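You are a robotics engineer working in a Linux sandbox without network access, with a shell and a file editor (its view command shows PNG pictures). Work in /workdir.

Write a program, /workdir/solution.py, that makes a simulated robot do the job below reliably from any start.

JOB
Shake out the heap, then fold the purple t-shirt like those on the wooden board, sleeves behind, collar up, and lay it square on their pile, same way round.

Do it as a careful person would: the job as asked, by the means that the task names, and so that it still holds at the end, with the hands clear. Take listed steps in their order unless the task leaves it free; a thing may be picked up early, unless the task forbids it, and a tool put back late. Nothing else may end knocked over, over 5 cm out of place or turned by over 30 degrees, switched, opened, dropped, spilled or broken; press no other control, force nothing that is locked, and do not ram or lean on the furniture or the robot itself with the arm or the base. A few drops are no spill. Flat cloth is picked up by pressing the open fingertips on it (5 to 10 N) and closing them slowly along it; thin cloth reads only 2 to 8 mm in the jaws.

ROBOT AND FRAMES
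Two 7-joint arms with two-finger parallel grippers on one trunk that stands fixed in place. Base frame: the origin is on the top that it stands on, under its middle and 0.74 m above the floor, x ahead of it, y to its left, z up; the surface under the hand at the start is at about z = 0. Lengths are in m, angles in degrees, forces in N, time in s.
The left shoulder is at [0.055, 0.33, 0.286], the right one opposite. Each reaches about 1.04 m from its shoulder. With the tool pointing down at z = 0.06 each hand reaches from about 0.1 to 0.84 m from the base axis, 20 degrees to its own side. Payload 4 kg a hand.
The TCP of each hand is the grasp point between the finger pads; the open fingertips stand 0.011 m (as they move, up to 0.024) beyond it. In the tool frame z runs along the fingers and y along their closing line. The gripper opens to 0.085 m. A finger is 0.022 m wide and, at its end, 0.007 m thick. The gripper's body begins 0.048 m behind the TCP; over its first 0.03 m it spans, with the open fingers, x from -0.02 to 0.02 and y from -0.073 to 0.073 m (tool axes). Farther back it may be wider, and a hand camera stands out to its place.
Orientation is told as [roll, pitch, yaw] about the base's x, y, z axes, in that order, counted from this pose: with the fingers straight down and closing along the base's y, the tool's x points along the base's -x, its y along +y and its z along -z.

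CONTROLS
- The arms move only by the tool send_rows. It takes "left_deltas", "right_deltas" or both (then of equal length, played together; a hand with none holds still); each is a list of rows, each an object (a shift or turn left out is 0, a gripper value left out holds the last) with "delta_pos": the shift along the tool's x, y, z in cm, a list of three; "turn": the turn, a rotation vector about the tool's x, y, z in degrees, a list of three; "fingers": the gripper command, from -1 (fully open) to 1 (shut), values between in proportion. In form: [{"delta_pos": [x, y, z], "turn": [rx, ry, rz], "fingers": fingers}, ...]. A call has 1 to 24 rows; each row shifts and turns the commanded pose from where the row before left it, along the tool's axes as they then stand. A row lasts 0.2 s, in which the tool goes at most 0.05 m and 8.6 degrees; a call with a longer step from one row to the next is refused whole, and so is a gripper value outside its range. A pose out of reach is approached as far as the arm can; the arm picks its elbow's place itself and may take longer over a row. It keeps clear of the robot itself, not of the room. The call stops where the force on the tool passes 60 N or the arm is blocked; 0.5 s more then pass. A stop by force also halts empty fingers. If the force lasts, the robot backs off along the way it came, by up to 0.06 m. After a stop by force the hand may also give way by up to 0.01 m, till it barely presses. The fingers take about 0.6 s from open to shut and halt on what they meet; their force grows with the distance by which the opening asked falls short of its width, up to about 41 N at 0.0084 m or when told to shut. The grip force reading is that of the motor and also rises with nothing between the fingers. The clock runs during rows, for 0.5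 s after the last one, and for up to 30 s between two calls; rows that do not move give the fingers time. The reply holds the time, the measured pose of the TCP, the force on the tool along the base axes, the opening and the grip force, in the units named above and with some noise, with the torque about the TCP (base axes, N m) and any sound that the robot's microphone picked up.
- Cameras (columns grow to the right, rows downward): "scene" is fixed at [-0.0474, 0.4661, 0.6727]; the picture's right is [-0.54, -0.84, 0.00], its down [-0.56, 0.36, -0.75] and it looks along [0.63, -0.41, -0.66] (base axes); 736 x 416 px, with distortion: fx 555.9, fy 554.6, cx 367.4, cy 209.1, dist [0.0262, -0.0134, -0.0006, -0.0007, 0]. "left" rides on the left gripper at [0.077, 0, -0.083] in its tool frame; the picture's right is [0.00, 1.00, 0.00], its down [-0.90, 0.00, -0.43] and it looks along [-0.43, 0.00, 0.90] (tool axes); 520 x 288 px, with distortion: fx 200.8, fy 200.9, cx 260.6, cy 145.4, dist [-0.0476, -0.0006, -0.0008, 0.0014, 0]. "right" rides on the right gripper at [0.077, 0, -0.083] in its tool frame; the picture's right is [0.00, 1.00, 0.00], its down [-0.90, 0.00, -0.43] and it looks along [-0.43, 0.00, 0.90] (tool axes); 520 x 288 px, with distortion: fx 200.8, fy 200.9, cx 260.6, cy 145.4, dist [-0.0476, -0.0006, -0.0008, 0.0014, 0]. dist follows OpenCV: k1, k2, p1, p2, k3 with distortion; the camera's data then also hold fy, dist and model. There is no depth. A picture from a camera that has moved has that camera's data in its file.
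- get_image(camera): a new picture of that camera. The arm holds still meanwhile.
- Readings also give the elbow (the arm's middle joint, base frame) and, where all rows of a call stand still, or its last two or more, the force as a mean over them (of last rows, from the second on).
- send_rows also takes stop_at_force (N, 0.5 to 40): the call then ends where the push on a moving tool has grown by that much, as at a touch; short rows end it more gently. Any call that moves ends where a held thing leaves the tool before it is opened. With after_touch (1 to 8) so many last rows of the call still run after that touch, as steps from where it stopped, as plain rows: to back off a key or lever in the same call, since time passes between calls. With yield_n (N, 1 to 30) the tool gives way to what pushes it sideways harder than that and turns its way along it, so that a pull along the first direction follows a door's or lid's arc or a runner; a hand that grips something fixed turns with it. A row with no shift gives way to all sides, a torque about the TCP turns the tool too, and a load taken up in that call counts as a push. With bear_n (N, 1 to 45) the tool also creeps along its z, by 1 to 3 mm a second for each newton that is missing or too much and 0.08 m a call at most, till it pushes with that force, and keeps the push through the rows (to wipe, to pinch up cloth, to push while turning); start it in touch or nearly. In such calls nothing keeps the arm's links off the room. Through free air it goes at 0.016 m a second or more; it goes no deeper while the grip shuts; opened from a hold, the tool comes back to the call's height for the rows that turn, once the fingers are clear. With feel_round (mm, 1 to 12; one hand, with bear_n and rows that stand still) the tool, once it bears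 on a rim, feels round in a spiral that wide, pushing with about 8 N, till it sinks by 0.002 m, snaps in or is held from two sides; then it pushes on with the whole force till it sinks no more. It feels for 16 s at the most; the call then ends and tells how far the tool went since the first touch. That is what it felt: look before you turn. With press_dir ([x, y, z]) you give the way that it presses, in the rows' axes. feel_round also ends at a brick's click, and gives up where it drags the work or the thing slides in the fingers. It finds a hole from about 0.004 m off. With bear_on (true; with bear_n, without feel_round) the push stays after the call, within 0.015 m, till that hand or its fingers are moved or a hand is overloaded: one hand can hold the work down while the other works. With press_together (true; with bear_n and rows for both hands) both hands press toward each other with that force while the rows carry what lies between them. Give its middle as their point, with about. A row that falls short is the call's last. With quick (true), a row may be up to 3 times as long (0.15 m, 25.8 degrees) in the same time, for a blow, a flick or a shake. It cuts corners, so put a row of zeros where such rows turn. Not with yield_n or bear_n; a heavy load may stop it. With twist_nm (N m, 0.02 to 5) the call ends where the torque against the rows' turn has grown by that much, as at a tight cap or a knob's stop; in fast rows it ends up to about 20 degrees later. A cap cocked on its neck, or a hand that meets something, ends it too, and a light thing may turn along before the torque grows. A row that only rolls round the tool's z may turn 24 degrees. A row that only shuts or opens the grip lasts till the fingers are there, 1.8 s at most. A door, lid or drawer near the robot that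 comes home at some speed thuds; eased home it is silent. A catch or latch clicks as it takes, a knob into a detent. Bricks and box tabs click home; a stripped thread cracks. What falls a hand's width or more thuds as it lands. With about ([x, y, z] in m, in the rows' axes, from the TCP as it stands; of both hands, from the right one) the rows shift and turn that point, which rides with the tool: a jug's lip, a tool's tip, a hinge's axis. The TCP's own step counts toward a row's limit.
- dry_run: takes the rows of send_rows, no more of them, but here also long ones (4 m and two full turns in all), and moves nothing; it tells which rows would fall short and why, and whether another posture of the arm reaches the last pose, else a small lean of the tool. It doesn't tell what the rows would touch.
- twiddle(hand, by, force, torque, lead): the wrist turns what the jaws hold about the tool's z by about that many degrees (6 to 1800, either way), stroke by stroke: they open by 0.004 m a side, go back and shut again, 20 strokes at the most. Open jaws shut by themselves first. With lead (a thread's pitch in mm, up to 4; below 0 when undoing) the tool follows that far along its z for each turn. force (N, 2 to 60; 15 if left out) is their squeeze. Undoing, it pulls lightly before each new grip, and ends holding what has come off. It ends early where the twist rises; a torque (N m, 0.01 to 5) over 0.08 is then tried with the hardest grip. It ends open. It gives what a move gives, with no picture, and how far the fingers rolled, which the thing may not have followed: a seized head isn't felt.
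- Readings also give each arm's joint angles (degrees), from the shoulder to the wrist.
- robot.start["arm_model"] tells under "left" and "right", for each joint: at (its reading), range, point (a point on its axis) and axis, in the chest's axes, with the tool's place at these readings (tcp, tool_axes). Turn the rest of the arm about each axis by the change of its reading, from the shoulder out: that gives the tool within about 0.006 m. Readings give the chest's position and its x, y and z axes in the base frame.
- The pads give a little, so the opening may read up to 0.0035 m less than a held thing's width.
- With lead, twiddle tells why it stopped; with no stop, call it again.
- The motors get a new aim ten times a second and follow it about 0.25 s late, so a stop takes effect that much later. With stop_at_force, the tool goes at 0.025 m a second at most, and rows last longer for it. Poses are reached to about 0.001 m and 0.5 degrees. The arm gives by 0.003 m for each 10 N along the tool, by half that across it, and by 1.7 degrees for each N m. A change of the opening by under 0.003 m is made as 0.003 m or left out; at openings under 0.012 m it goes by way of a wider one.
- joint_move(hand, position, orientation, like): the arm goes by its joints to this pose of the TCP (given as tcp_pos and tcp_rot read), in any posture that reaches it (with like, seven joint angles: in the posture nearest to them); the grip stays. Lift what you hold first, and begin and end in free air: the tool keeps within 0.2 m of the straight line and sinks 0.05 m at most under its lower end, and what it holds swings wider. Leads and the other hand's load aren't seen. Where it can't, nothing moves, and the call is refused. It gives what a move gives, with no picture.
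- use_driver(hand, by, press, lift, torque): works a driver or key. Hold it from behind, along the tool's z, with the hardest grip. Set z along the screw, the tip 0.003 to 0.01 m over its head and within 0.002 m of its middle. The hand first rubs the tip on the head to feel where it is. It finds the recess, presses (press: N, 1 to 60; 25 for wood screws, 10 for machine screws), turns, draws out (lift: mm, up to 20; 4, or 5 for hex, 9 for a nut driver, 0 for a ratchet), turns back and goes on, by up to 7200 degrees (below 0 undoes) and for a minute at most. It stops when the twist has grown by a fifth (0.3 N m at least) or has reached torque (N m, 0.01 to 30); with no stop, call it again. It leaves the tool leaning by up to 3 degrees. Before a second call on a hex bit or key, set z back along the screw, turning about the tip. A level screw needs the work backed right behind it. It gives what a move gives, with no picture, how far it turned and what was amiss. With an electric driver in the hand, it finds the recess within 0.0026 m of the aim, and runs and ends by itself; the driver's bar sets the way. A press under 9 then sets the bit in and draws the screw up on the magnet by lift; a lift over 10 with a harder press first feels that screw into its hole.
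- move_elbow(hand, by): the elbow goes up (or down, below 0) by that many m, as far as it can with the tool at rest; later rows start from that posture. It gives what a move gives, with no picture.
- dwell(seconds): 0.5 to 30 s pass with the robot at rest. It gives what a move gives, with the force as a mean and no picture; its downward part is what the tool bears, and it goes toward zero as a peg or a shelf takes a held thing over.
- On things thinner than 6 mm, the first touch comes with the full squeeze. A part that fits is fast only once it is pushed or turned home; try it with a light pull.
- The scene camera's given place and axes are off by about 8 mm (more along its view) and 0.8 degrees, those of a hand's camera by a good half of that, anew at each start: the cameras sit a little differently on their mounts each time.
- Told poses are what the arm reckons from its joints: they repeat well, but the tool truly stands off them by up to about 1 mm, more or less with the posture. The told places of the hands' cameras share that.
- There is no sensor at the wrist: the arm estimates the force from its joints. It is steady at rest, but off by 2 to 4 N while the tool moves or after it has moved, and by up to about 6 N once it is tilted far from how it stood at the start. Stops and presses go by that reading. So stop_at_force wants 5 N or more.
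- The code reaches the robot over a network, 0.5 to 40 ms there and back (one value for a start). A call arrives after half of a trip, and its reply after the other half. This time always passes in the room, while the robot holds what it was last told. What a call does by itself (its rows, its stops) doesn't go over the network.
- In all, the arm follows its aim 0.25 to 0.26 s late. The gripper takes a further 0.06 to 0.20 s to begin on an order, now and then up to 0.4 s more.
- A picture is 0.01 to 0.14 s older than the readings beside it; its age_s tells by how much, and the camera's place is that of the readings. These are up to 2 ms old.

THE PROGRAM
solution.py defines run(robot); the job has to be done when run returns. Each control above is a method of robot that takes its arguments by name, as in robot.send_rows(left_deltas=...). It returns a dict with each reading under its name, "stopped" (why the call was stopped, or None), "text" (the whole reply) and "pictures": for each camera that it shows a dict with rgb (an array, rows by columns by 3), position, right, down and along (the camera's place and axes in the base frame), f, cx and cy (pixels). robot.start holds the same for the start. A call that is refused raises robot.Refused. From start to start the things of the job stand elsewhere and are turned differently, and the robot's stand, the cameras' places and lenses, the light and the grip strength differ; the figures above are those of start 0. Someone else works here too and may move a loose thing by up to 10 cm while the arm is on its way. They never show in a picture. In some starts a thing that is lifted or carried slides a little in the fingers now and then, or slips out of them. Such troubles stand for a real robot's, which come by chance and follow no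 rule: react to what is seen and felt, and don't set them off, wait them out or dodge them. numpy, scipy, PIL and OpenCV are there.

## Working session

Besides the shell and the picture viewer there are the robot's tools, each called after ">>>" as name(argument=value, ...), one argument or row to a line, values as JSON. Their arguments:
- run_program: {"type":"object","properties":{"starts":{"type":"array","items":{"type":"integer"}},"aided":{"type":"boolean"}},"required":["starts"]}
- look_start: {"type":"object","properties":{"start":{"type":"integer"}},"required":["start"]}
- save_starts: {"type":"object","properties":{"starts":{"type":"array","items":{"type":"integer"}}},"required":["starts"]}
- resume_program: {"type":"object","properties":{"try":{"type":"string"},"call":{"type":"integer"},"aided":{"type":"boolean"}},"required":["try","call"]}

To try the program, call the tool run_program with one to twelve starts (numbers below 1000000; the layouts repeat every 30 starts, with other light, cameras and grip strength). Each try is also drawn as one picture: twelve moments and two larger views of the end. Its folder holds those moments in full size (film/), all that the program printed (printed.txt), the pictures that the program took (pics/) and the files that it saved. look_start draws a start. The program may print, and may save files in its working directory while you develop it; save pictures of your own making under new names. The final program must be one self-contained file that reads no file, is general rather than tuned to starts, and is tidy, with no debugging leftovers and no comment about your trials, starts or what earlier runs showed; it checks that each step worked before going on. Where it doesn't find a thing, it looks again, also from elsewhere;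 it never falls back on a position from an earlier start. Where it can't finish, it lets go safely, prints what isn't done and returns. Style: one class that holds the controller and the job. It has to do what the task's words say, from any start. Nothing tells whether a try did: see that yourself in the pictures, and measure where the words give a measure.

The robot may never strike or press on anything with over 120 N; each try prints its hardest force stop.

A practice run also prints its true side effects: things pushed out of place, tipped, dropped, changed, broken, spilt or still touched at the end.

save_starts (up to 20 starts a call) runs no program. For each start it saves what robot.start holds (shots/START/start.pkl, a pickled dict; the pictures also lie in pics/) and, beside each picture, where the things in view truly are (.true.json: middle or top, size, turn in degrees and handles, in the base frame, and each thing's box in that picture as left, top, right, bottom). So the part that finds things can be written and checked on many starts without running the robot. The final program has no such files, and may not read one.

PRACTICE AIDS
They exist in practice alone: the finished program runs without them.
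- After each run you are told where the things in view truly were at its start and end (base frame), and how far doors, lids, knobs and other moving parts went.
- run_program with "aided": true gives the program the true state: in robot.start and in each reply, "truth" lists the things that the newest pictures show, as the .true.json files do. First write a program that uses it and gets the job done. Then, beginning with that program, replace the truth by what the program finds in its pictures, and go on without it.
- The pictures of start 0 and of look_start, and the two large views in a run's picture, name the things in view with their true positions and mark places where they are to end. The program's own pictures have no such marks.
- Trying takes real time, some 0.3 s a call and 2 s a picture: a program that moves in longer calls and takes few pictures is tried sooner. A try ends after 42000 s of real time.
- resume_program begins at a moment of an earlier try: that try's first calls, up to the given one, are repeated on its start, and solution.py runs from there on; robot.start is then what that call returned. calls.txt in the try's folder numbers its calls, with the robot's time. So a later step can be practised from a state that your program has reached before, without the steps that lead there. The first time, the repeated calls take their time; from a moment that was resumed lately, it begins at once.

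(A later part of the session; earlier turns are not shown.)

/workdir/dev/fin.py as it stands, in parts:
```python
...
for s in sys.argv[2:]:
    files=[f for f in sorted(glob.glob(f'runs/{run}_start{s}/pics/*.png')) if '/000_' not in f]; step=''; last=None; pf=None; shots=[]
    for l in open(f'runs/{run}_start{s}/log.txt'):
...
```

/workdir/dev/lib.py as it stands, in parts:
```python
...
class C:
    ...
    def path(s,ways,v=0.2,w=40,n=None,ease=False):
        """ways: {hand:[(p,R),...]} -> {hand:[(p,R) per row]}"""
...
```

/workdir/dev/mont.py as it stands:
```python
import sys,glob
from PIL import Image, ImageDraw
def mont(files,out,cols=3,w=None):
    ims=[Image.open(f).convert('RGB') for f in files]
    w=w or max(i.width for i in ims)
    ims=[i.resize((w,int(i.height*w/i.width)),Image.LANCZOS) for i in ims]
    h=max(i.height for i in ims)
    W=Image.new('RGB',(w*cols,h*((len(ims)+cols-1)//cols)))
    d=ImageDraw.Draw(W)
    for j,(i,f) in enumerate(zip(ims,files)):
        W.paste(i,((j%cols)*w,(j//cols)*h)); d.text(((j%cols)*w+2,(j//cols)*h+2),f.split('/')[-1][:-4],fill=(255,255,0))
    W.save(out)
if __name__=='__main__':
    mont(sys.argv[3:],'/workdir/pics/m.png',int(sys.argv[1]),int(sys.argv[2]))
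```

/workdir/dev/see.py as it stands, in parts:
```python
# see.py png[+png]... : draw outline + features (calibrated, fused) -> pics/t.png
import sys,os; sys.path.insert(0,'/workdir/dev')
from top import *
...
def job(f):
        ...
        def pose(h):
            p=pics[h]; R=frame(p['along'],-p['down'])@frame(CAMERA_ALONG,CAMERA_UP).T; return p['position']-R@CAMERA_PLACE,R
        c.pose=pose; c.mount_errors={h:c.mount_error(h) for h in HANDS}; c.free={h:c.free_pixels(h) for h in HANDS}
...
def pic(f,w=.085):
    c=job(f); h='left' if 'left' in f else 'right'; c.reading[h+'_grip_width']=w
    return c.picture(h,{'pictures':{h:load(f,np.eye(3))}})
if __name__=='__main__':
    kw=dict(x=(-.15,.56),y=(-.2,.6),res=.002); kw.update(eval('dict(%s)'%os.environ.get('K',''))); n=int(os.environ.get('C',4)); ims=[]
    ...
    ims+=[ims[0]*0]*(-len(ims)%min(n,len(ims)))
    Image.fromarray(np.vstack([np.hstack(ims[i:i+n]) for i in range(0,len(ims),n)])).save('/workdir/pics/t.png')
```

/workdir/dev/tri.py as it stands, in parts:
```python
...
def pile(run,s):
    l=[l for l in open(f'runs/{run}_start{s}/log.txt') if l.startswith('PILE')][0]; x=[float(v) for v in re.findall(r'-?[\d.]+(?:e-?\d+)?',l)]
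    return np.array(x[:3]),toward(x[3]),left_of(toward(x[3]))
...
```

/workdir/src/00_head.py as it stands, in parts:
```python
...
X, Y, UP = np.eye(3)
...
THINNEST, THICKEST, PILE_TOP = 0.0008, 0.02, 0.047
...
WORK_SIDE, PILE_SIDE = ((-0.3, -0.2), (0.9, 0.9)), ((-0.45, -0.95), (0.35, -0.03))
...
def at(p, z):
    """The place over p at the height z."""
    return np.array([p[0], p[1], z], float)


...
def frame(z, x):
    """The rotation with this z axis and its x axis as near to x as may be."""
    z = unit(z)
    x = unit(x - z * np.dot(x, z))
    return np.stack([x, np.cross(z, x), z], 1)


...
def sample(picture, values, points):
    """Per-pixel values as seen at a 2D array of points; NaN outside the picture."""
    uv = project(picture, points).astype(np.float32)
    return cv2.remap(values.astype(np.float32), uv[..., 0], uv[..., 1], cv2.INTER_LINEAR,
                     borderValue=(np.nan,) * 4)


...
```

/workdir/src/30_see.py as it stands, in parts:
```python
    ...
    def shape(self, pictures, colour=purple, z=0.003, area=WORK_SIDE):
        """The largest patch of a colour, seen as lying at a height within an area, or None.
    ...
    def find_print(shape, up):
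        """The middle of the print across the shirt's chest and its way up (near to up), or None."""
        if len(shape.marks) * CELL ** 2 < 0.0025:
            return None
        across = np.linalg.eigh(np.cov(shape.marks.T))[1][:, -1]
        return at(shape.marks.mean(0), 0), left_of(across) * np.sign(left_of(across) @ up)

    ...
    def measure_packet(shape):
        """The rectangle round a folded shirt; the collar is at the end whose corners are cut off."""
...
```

```bash
cd /workdir && cat dev/pl.py; for s in 36 37 38 48; do grep -n -A22 'STEP fetch' runs/023_start$s/log.txt | cut -c1-170 | grep -E 'TAKE|FELT|w0' | head -8; done
```

```text
# pl.py RUN START... : list picture files with their step, e.g. used as $(python3 dev/pl.py 019 0 -s hem -c left -n 0)
import sys,glob,re,argparse
a=argparse.ArgumentParser(); a.add_argument('run'); a.add_argument('starts',nargs='+'); a.add_argument('-p',nargs='*',default=[])
a=a.parse_args()
for s in a.starts:
    d=f'runs/{a.run}_start{s}'; files=[f for f in sorted(glob.glob(d+'/pics/*.png')) if '/000_' not in f]; step=''; rows=[]
    for l in open(d+'/log.txt'):
        if l.startswith('STEP'): step=l.split()[1]
        m=re.match(r'#\d+ pic (\w+)',l)
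        if m and files: rows.append((step,m[1],files.pop(0)))
    if not a.p: print(s,' '.join(f"{st}:{f.split('/')[-1][:-4]}" for st,c,f in rows))
    for p in a.p:
        st,c,n=p.split(':'); r=[f for x,y,f in rows if x==st and y.startswith(c)]
        try: print(r[int(n)])
        except IndexError: pass
161-#105 t207.7 rt3587 send l[-0.342  0.01   0.464] q[102, -22, -33, 94, -22, 86, 58] Fz-1.3 w0.0852 r[-0.05  -0.224  0.42 ] q[111, -10, -17, 97, -13, 77, 62] Fz-0.1 w0.0
162-TAKE {'left': ([-0.242, -0.186, 0.047], 0)}
164-#106 t211.2 rt3597 send l[-0.247 -0.185  0.099] q[134, 36, -15, 99, 16, 47, 68] Fz-0.2 w0.0501 r[-0.032 -0.214  0.396] q[111, -10, -17, 100, -10, 78, 65] Fz-0.5 w0.08
165-#107 t213.2 rt3656 send l[-0.247 -0.186  0.077] q[134, 39, -14, 100, 17, 44, 66] Fz2.6 w0.0504 stopped in row 4 (left hand): the force on the tool changed by as much 
167-FELT [-0.246 -0.186  0.052]
168-#108 t216.0 rt3760 send l[-0.246 -0.187  0.08 ] q[134, 38, -15, 100, 18, 44, 66] Fz6.3 w0.0072  
169-#109 t219.4 rt3877 send l[-0.248 -0.176  0.491] q[126, -12, -16, 102, 1, 42, 79] Fz-3.7 w0.0068 r[-0.035 -0.214  0.402] q[111, -10, -17, 100, -10, 78, 65] Fz1.3 w0.08
170-#110 t222.4 rt3952 send l[-0.258 -0.011  0.725] q[130, -41, -10, 96, -1, 45, 82] Fz-4.4 w0.0068 r[-0.036 -0.215  0.403] q[111, -10, -17, 99, -10, 78, 65] Fz-1.2 w0.08
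165-#105 t210.4 rt3784 send l[-0.339  0.01   0.463] q[102, -21, -33, 94, -21, 86, 58] Fz2.7 w0.0852 r[-0.054 -0.224  0.432] q[80, -17, -34, 98, -24, 78, 69] Fz-0.5 w0.085
166-TAKE {'left': ([-0.201, -0.297, 0.047], 0)}
168-#106 t215.4 rt3825 send l[-0.206 -0.296  0.1  ] q[140, 49, -8, 73, 23, 63, 67] Fz1.3 w0.0503 r[-0.006 -0.201  0.373] q[83, -15, -31, 106, -19, 79, 82] Fz-1.9 w0.0852 
169-#107 t217.5 rt3887 send l[-0.206 -0.298  0.078] q[141, 50, -8, 75, 24, 60, 65] Fz4.6 w0.0449 stopped in row 4 (left hand): the force on the tool changed by as much as
171-FELT [-0.201 -0.298  0.054]
172-#108 t220.2 rt3973 send l[-0.207 -0.298  0.082] q[140, 50, -8, 74, 25, 61, 66] Fz7.0 w0.0109  
173-#109 t223.6 rt4077 send l[-0.231 -0.283  0.515] q[130, 8, -17, 75, 14, 59, 79] Fz-0.7 w0.01 r[-0.006 -0.2    0.373] q[83, -15, -32, 106, -18, 79, 81] Fz-1.8 w0.0852  
174-#110 t227.2 rt4168 send l[-0.256 -0.017  0.733] q[132, -26, -9, 70, -1, 76, 101] Fz1.2 w0.0095 r[-0.006 -0.2    0.373] q[83, -15, -32, 106, -18, 79, 81] Fz-1.9 w0.085
160-#105 t209.7 rt3802 send l[-0.335  0.004  0.467] q[111, -12, -32, 87, -16, 90, 60] Fz-0.4 w0.0853 r[-0.086 -0.239  0.489] q[77, -19, -37, 91, -26, 79, 52] Fz2.2 w0.085
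161-TAKE {'left': ([-0.234, -0.381, 0.047], 0)}
163-#106 t214.7 rt3822 send l[-0.238 -0.38   0.101] q[142, 62, -9, 45, 22, 77, 74] Fz-1.2 w0.0505 r[-0.094 -0.243  0.531] q[81, -20, -35, 86, -25, 79, 62] Fz1.9 w0.0853  
164-#107 t216.7 rt3882 send l[-0.238 -0.381  0.08 ] q[141, 62, -9, 47, 22, 74, 73] Fz0.0 w0.0505 stopped in row 4 (left hand): the force on the tool changed by as much as
166-FELT [-0.233 -0.382  0.055]
167-#108 t219.5 rt3969 send l[-0.238 -0.383  0.084] q[141, 63, -10, 46, 23, 75, 74] Fz3.4 w0.008  
168-#109 t223.1 rt4077 send l[-0.251 -0.365  0.58 ] q[134, 18, -17, 55, 20, 62, 85] Fz-2.2 w0.0067 r[-0.05  -0.224  0.424] q[80, -17, -34, 99, -24, 79, 64] Fz0.7 w0.0853 
169-#110 t226.6 rt4156 send l[-0.259 -0.024  0.736] q[128, -15, -15, 52, 1, 95, 110] Fz-3.0 w0.0067 r[-0.054 -0.226  0.43 ] q[80, -17, -35, 98, -23, 79, 63] Fz1.2 w0.0853
162-#105 t201.4 rt3713 send l[-0.34   0.01   0.465] q[103, -21, -33, 93, -21, 86, 57] Fz1.8 w0.0853 r[-0.059 -0.224  0.426] q[81, -14, -35, 98, -23, 78, 66] Fz1.2 w0.0853
163-TAKE {'left': ([-0.201, -0.244, 0.047], 0)}
165-#106 t205.0 rt3728 send l[-0.205 -0.244  0.1  ] q[138, 43, -12, 86, 28, 57, 62] Fz0.2 w0.0505 r[-0.04  -0.217  0.401] q[82, -14, -34, 101, -21, 78, 71] Fz0.2 w0.0853 
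166-#107 t207.1 rt3799 send l[-0.207 -0.244  0.075] q[139, 45, -12, 88, 29, 54, 60] Fz2.9 w0.0505 stopped in row 4 (left hand): the force on the tool changed by as much a
168-FELT [-0.201 -0.245  0.051]
169-#108 t210.7 rt3934 send l[-0.207 -0.246  0.08 ] q[138, 45, -12, 87, 29, 55, 61] Fz6.2 w0.0088  
170-#109 t214.1 rt4043 send l[-0.225 -0.229  0.474] q[124, -3, -20, 96, 14, 43, 72] Fz-0.8 w0.008 r[-0.027 -0.212  0.387] q[81, -13, -34, 103, -20, 79, 71] Fz0.0 w0.0853 
172-#110 t218.3 rt4151 send l[-0.26  -0.022  0.73 ] q[136, -30, -8, 77, 1, 68, 92] Fz-0.9 w0.008 r[-0.039 -0.216  0.399] q[81, -14, -35, 101, -21, 79, 71] Fz0.3 w0.0853  
```

```bash
cd /workdir && python3 dev/pl.py 023 36 | tr ' ' '\n' | tail -32 | tr '\n' ' '; python3 dev/mont.py 4 400 $(python3 dev/pl.py 023 36 37 38 48 49 47 -p fetch:scene:0 down:right:0 down:scene:0 down:scene:1)
```

```text
tip:121_right fetch:130_scene down:138_left down:139_right down:141_right down:143_right down:149_scene down:151_scene diag:153_left tip:161_left tip:162_right tip:164_right tip:166_right tip:172_scene tip:174_scene diag:176_left tip:184_left tip:185_right tip:187_right tip:189_right tip:195_scene tip:197_scene diag:199_left diag:201_left diag:206_scene diag:208_scene ab:211_left ab:213_left ab:215_left ab:221_scene ab:223_scene ab:226_left 
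```

View /workdir/pics/m.png

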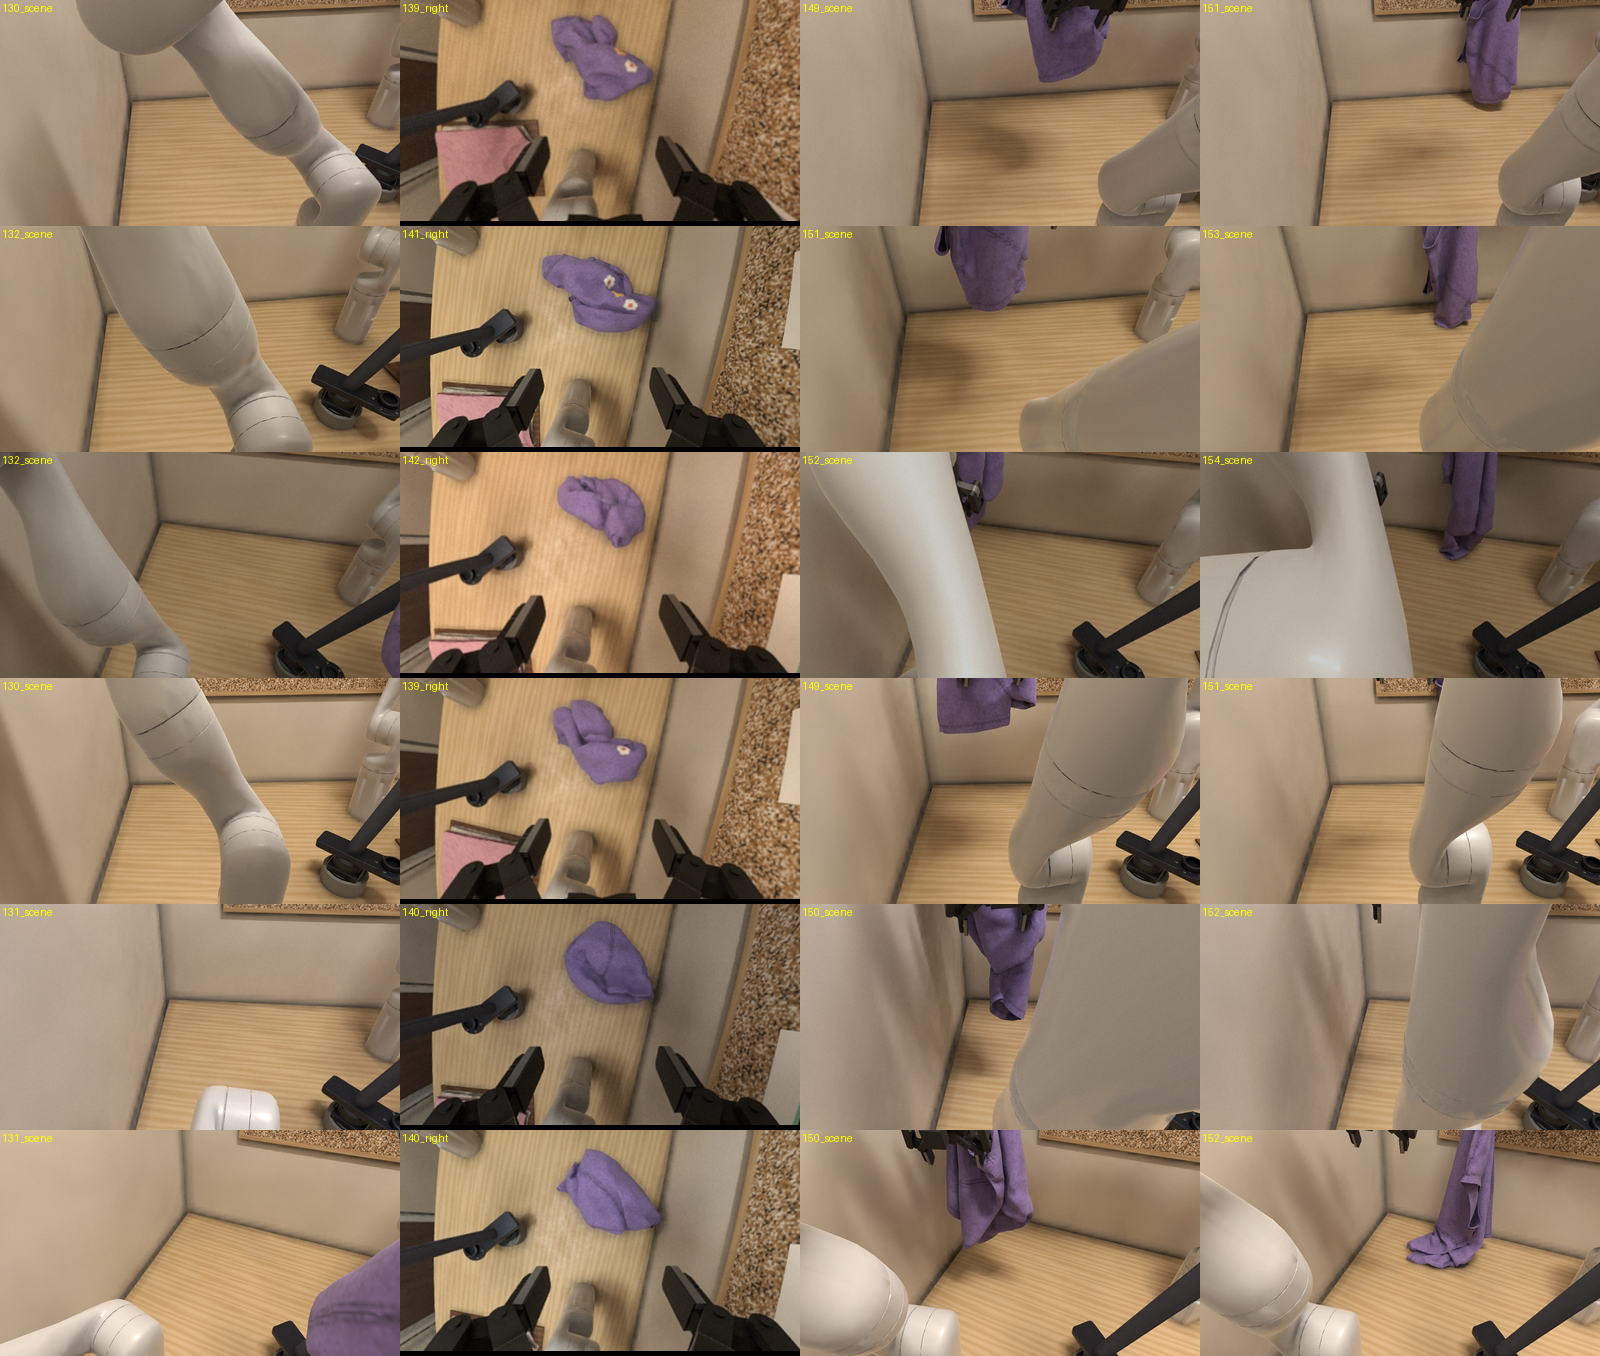

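```bash
cd /workdir && awk '/STEP fetch/{f=1} f' runs/023_start45/log.txt | grep -A14 -m1 'STEP diag' | cut -c1-230; grep -h -i 'hardest\|side effect' runs/023_start4[25]/*.txt | head; ls runs/023_start45
```

```text
STEP diag
  plan flaw 0.05 cost 1 tries 1 in 0.3s 
#131 t268.1 rt4953 send l[0.092 0.294 0.352] q[40, -15, 2, 113, -2, 67, 12] Fz0.1 w0.0847 r[0.404 0.141 0.592] q[25, -29, 4, 101, -6, 50, 25] Fz-0.4 w0.0042  
#132 pic left own [[0.206, 0.197, 0.014], [0.429, 0.103, 0.001], [0.466, 0.155, 0.454], [0.392, 0.21, 0.039]] neck [0.469 0.209 0.412] open 0.1
TAKE {'left': ([0.232, 0.197, 0.0], 159)}
  plan flaw 0.41 cost 53 tries 1 in 1.1s 
#133 t271.6 rt5025 send l[0.23  0.197 0.113] q[49, 30, -9, 107, 7, 43, -1] Fz-0.6 w0.0847 r[0.404 0.14  0.592] q[24, -31, 3, 103, -5, 47, 24] Fz-1.0 w0.0042  
#134 pic left own [[0.206, 0.197, 0.014], [0.429, 0.103, 0.002], [0.466, 0.158, 0.454], [0.393, 0.209, 0.038]] neck [0.469 0.207 0.412] open 0.1
CLOSE left [-0.003 -0.002]
#135 t272.6 rt5047 send l[0.232 0.198 0.054] q[50, 39, -9, 106, 10, 39, 1] Fz0.4 w0.0502 r[0.404 0.141 0.592] q[24, -30, 3, 102, -4, 49, 26] Fz-1.9 w0.0042  
#136 t275.4 rt5103 send l[0.23  0.196 0.027] q[50, 41, -8, 108, 10, 34, 0] Fz3.7 w0.0046  
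#137 t278.6 rt5177 send l[-0.045  0.365  0.667] q[26, -42, -8, 82, 17, 86, 56] Fz0.0 w0.0034 r[ 0.373 -0.05   0.666] q[28, -42, -9, 84, 21, 86, 55] Fz-2.1 w0.0042  
#138 t281.3 rt5240 send l[-0.094  0.316  0.639] q[25, -47, -13, 82, 15, 95, 56] Fz-0.7 w0.0034 r[ 0.324 -0.098  0.637] q[26, -48, -14, 84, 18, 95, 54] Fz-1.5 w0.0042  
#139 pic scene own [[-0.1, 0.344, 0.621], [0.016, 0.143, 0.247], [0.387, -0.069, 0.502], [0.062, 0.116, 0.255]] neck [ 0.348 -0.044  0.452] open 0.17
#140 t286.0 rt5348 send l[0.41  0.45  0.182] q[32, 34, 1, 90, 6, 32, 90] Fz-0.8 w0.0034 r[0.41  0.03  0.384] q[4, -18, -25, 110, 15, 75, 14] Fz-1.7 w0.0042  
calls.txt
film
film.png
log.txt
pics
printed.txt
solution.py
```

```bash
cd /workdir && cp -r src old/src_ctx11a
cat > dev/insp.py <<'E'
# insp.py RUN S... : prototype of the final check on kept pictures
import sys,os,re; sys.path.insert(0,'/workdir/dev')
from see import *
def shots(run,s):
    files=[f for f in sorted(glob.glob(f'runs/{run}_start{s}/pics/*.png')) if '/000_' not in f]; step=''; last=None; pf=None; out=[]; done=set()
    for l in open(f'runs/{run}_start{s}/log.txt'):
        if l.startswith('STEP'): step=l.split()[1]; fresh=True
        if re.match(r'#\d+ pic',l) and files:
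            last=files.pop(0)
            if step==os.environ.get('ST','look') and 'right' in last and pf and fresh: out.append((pf,last)); fresh=False
        if l.startswith('PILE'): pf=last
    return out
if __name__=='__main__':
  run=sys.argv[1]; ims=[]; res=.0015; n=int(os.environ.get('C',5))
  for s in sys.argv[2:]:
    for pf,f in shots(run,s):
        c=job(f); ps=c.shape([pic(pf)],pink,PILE_TOP-.012,PILE_SIDE); pile=c.measure_packet(ps); p=pic(f); z0=PILE_TOP+.012
        sh=c.shape([p],purple,z0,PILE_SIDE); F=frame(UP,pile.up)
        u=(sh.line-pile.middle)@pile.up; z=PILE_TOP+np.interp(u,[-.18,.18],[.024,.004]); cam=p['position']
        line=((cam+(sh.line-cam)*((z-cam[2])/(z0-cam[2]))[:,None]-pile.middle)@F)[:,:2]; ref=((ps.line-pile.middle)@F)[:,:2]
        lo,hi=line.min(0)-ref.min(0),line.max(0)-ref.max(0)
        fit=(ref-ref.mean(0))/ref.std(0)*line.std(0)+line.mean(0)
        far=lambda a,b:max(KDTree(a).query(b)[0].max(),KDTree(b).query(a)[0].max())
        a,b=np.meshgrid(np.arange(.2,-.2,-res),np.arange(.22,-.23,-res))
        P=at(pile.middle,z0)+a[...,None]*F[:,1]+b[...,None]*F[:,0]
        im=np.nan_to_num(sample(p,p['rgb'],P)).astype(np.uint8).copy()
        L=np.log(cv2.GaussianBlur(im.astype(np.float32).sum(2),(0,0),1.5)+10)
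        bh=cv2.morphologyEx(L,cv2.MORPH_BLACKHAT,cv2.getStructuringElement(cv2.MORPH_ELLIPSE,(13,13)))
        ch=c.find_print(sh,pile.up); o=(ch[0]-pile.middle)@F
        ok=(abs(a-o[1])<.118)&(b-o[0]>-.075)&(b-o[0]<.2)&~((abs(a-o[1])<.1)&(abs(b-o[0])<.04))&~((abs(a-o[1])<.1)&(b-o[0]>.135))
        area=[((bh>t)&ok).sum()*res**2*1e4 for t in (.08,.12,.16)]
        print('s%s pile %.0fx%.0f'%(s,pile.length*1e3,pile.width*1e3),'bot,rgt',(-1e3*lo).round(),'top,lft',(1e3*hi).round(),'size',(1e3*(hi-lo)).round(),'far %.0f fit %.0f'%(1e3*far(line,ref),1e3*far(line,fit)),'crease',np.round(area,1),'print',(1e3*o[:2]).round())
        im[(bh>.12)&ok]=(255,0,0)
        for q in ref[::3]: cv2.circle(im,(int((.2-q[1])/res),int((.22-q[0])/res)),0,(255,255,0))
        for q in line[::2]: cv2.circle(im,(int((.2-q[1])/res),int((.22-q[0])/res)),0,(0,255,0))
        cv2.putText(im,'s'+s,(4,14),0,.5,(255,255,255)); ims.append(im)
  ims+=[ims[0]*0]*(-len(ims)%min(n,len(ims)))
  Image.fromarray(np.vstack([np.hstack(ims[i:i+n]) for i in range(0,len(ims),n)])).save('/workdir/pics/t.png')
E
python3 dev/insp.py 023 33 36 37 38 39 41 42 43 45 47 48 49; echo; ST=look python3 dev/insp.py 025 60 61 62 63 64 65 66 68 69 70 74 76; echo;  ST=pat python3 dev/insp.py 025 60 61 62 63 64 65 66 68 69 70 74 76
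```

```text
s33 pile 360x285 bot,rgt [ 17. -10.] top,lft [-6. 22.] size [11. 12.] far 30 fit 13 crease [0.3 0.  0. ] print [-84.  12.]
s36 pile 355x282 bot,rgt [ 24. -13.] top,lft [-8.  3.] size [ 16. -10.] far 27 fit 16 crease [0. 0. 0.] print [-83.   6.]
s37 pile 358x284 bot,rgt [-7.  5.] top,lft [8. 6.] size [ 0. 10.] far 14 fit 14 crease [0. 0. 0.] print [-63.   2.]
s38 pile 357x284 bot,rgt [ 6. 13.] top,lft [-3. -1.] size [ 3. 12.] far 19 fit 18 crease [0. 0. 0.] print [-74.   3.]
s39 pile 362x289 bot,rgt [3. 4.] top,lft [-4. 17.] size [-1. 21.] far 25 fit 12 crease [0. 0. 0.] print [-74.  19.]
s39 pile 362x288 bot,rgt [5. 4.] top,lft [-3. -2.] size [2. 2.] far 16 fit 15 crease [0. 0. 0.] print [-77.   1.]
s41 pile 357x285 bot,rgt [-15. -11.] top,lft [ 4. 13.] size [-11.   2.] far 29 fit 39 crease [0. 0. 0.] print [-64.  11.]
s41 pile 357x285 bot,rgt [ -2. -10.] top,lft [12. -2.] size [ 10. -12.] far 25 fit 22 crease [0. 0. 0.] print [-63.  -5.]
s42 pile 361x286 bot,rgt [25. -1.] top,lft [-7.  2.] size [18.  1.] far 28 fit 21 crease [0.3 0.  0. ] print [-83.   3.]
s43 pile 358x285 bot,rgt [-4.  7.] top,lft [0. 5.] size [-3. 12.] far 12 fit 10 crease [0.4 0.  0. ] print [-72.   3.]
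s45 pile 357x284 bot,rgt [14. -2.] top,lft [-5. 10.] size [10.  9.] far 27 fit 18 crease [0. 0. 0.] print [-78.   0.]
s47 pile 362x289 bot,rgt [-12.  -4.] top,lft [0. 8.] size [-11.   3.] far 28 fit 15 crease [12.3  8.7  6.6] print [-75.   1.]
s48 pile 356x283 bot,rgt [30. -4.] top,lft [-8. 15.] size [22. 12.] far 33 fit 21 crease [0. 0. 0.] print [-85.   9.]
s49 pile 362x289 bot,rgt [13.  1.] top,lft [-5. -0.] size [8. 1.] far 16 fit 16 crease [2.3 0.4 0. ] print [-76.   2.]

s60 pile 358x283 bot,rgt [8. 0.] top,lft [14. -0.] size [22.  0.] far 27 fit 24 crease [2.4 2.  1.6] print [-61.  -5.]
s61 pile 354x282 bot,rgt [ 20. -10.] top,lft [1. 1.] size [ 21. -10.] far 23 fit 22 crease [0. 0. 0.] print [-60.  -4.]
s62 pile 355x282 bot,rgt [-4.  1.] top,lft [6. 1.] size [2. 2.] far 16 fit 11 crease [6.6 4.8 3.7] print [-67.   3.]
s63 pile 358x284 bot,rgt [14.  2.] top,lft [10.  1.] size [25.  3.] far 17 fit 12 crease [0.1 0.  0. ] print [-65.   3.]
s64 pile 361x292 bot,rgt [36. -5.] top,lft [16. -0.] size [52. -6.] far 40 fit 25 crease [3.7 2.1 1.3] print [-54.   5.]
s65 pile 361x285 bot,rgt [11. -8.] top,lft [13.  0.] size [23. -8.] far 33 fit 32 crease [5.5 2.7 1.8] print [-55.   2.]
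s66 pile 359x286 bot,rgt [35. -4.] top,lft [16.  1.] size [51. -3.] far 36 fit 27 crease [2.  1.2 0.4] print [-57.  -3.]
s68 pile 363x289 bot,rgt [-1. -1.] top,lft [10. -1.] size [10. -3.] far 23 fit 16 crease [17.9 12.   7. ] print [-66.  -5.]
s69 pile 358x285 bot,rgt [ 7. -7.] top,lft [15.  2.] size [22. -5.] far 24 fit 23 crease [5.6 2.9 1.2] print [-58.   3.]
s70 pile 360x289 bot,rgt [-3.  2.] top,lft [18.  2.] size [15.  3.] far 20 fit 20 crease [5.3 3.1 1.5] print [-62.   1.]
s74 pile 361x289 bot,rgt [11. -4.] top,lft [16.  3.] size [27. -0.] far 22 fit 23 crease [3.  0.6 0. ] print [-60.   4.]
s76 pile 363x286 bot,rgt [46. -2.] top,lft [ 8. -2.] size [53. -4.] far 50 fit 30 crease [0. 0. 0.] print [-56.  -6.]

s60 pile 358x283 bot,rgt [7. 1.] top,lft [14. -1.] size [21.  1.] far 27 fit 24 crease [2.5 2.1 1.7] print [-62.  -6.]
s61 pile 354x282 bot,rgt [ 23. -10.] top,lft [ 2. -1.] size [ 26. -11.] far 27 fit 23 crease [0. 0. 0.] print [-63.  -4.]
s62 pile 355x282 bot,rgt [-4.  1.] top,lft [7. 3.] size [3. 3.] far 16 fit 9 crease [0.3 0.  0. ] print [-67.   4.]
s63 pile 358x284 bot,rgt [3. 1.] top,lft [11.  1.] size [14.  2.] far 13 fit 11 crease [0. 0. 0.] print [-65.   3.]
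s64 pile 361x292 bot,rgt [30. -4.] top,lft [16. -1.] size [46. -5.] far 34 fit 25 crease [4.4 2.2 1.5] print [-54.   4.]
s65 pile 361x285 bot,rgt [ 9. -8.] top,lft [11.  0.] size [20. -8.] far 32 fit 32 crease [6.4 3.9 2.3] print [-55.   2.]
s66 pile 359x286 bot,rgt [27. -5.] top,lft [16.  0.] size [42. -5.] far 33 fit 28 crease [1.7 0.6 0. ] print [-60.  -3.]
s68 pile 363x289 bot,rgt [-0. -2.] top,lft [11. -2.] size [10. -4.] far 25 fit 17 crease [12.5  6.8  3.2] print [-67.  -5.]
s69 pile 358x285 bot,rgt [ 1. -5.] top,lft [14.  1.] size [15. -4.] far 23 fit 22 crease [5.1 2.3 0.5] print [-57.   3.]
s70 pile 360x289 bot,rgt [-2. -0.] top,lft [17.  1.] size [15.  1.] far 19 fit 20 crease [6.  4.4 2.9] print [-63.   2.]
s74 pile 361x289 bot,rgt [ 6. -4.] top,lft [15.  4.] size [21. -0.] far 22 fit 22 crease [2.6 0.  0. ] print [-61.   3.]
s76 pile 363x286 bot,rgt [41. -2.] top,lft [10. -1.] size [50. -3.] far 44 fit 30 crease [0.9 0.  0. ] print [-61.  -5.]
```

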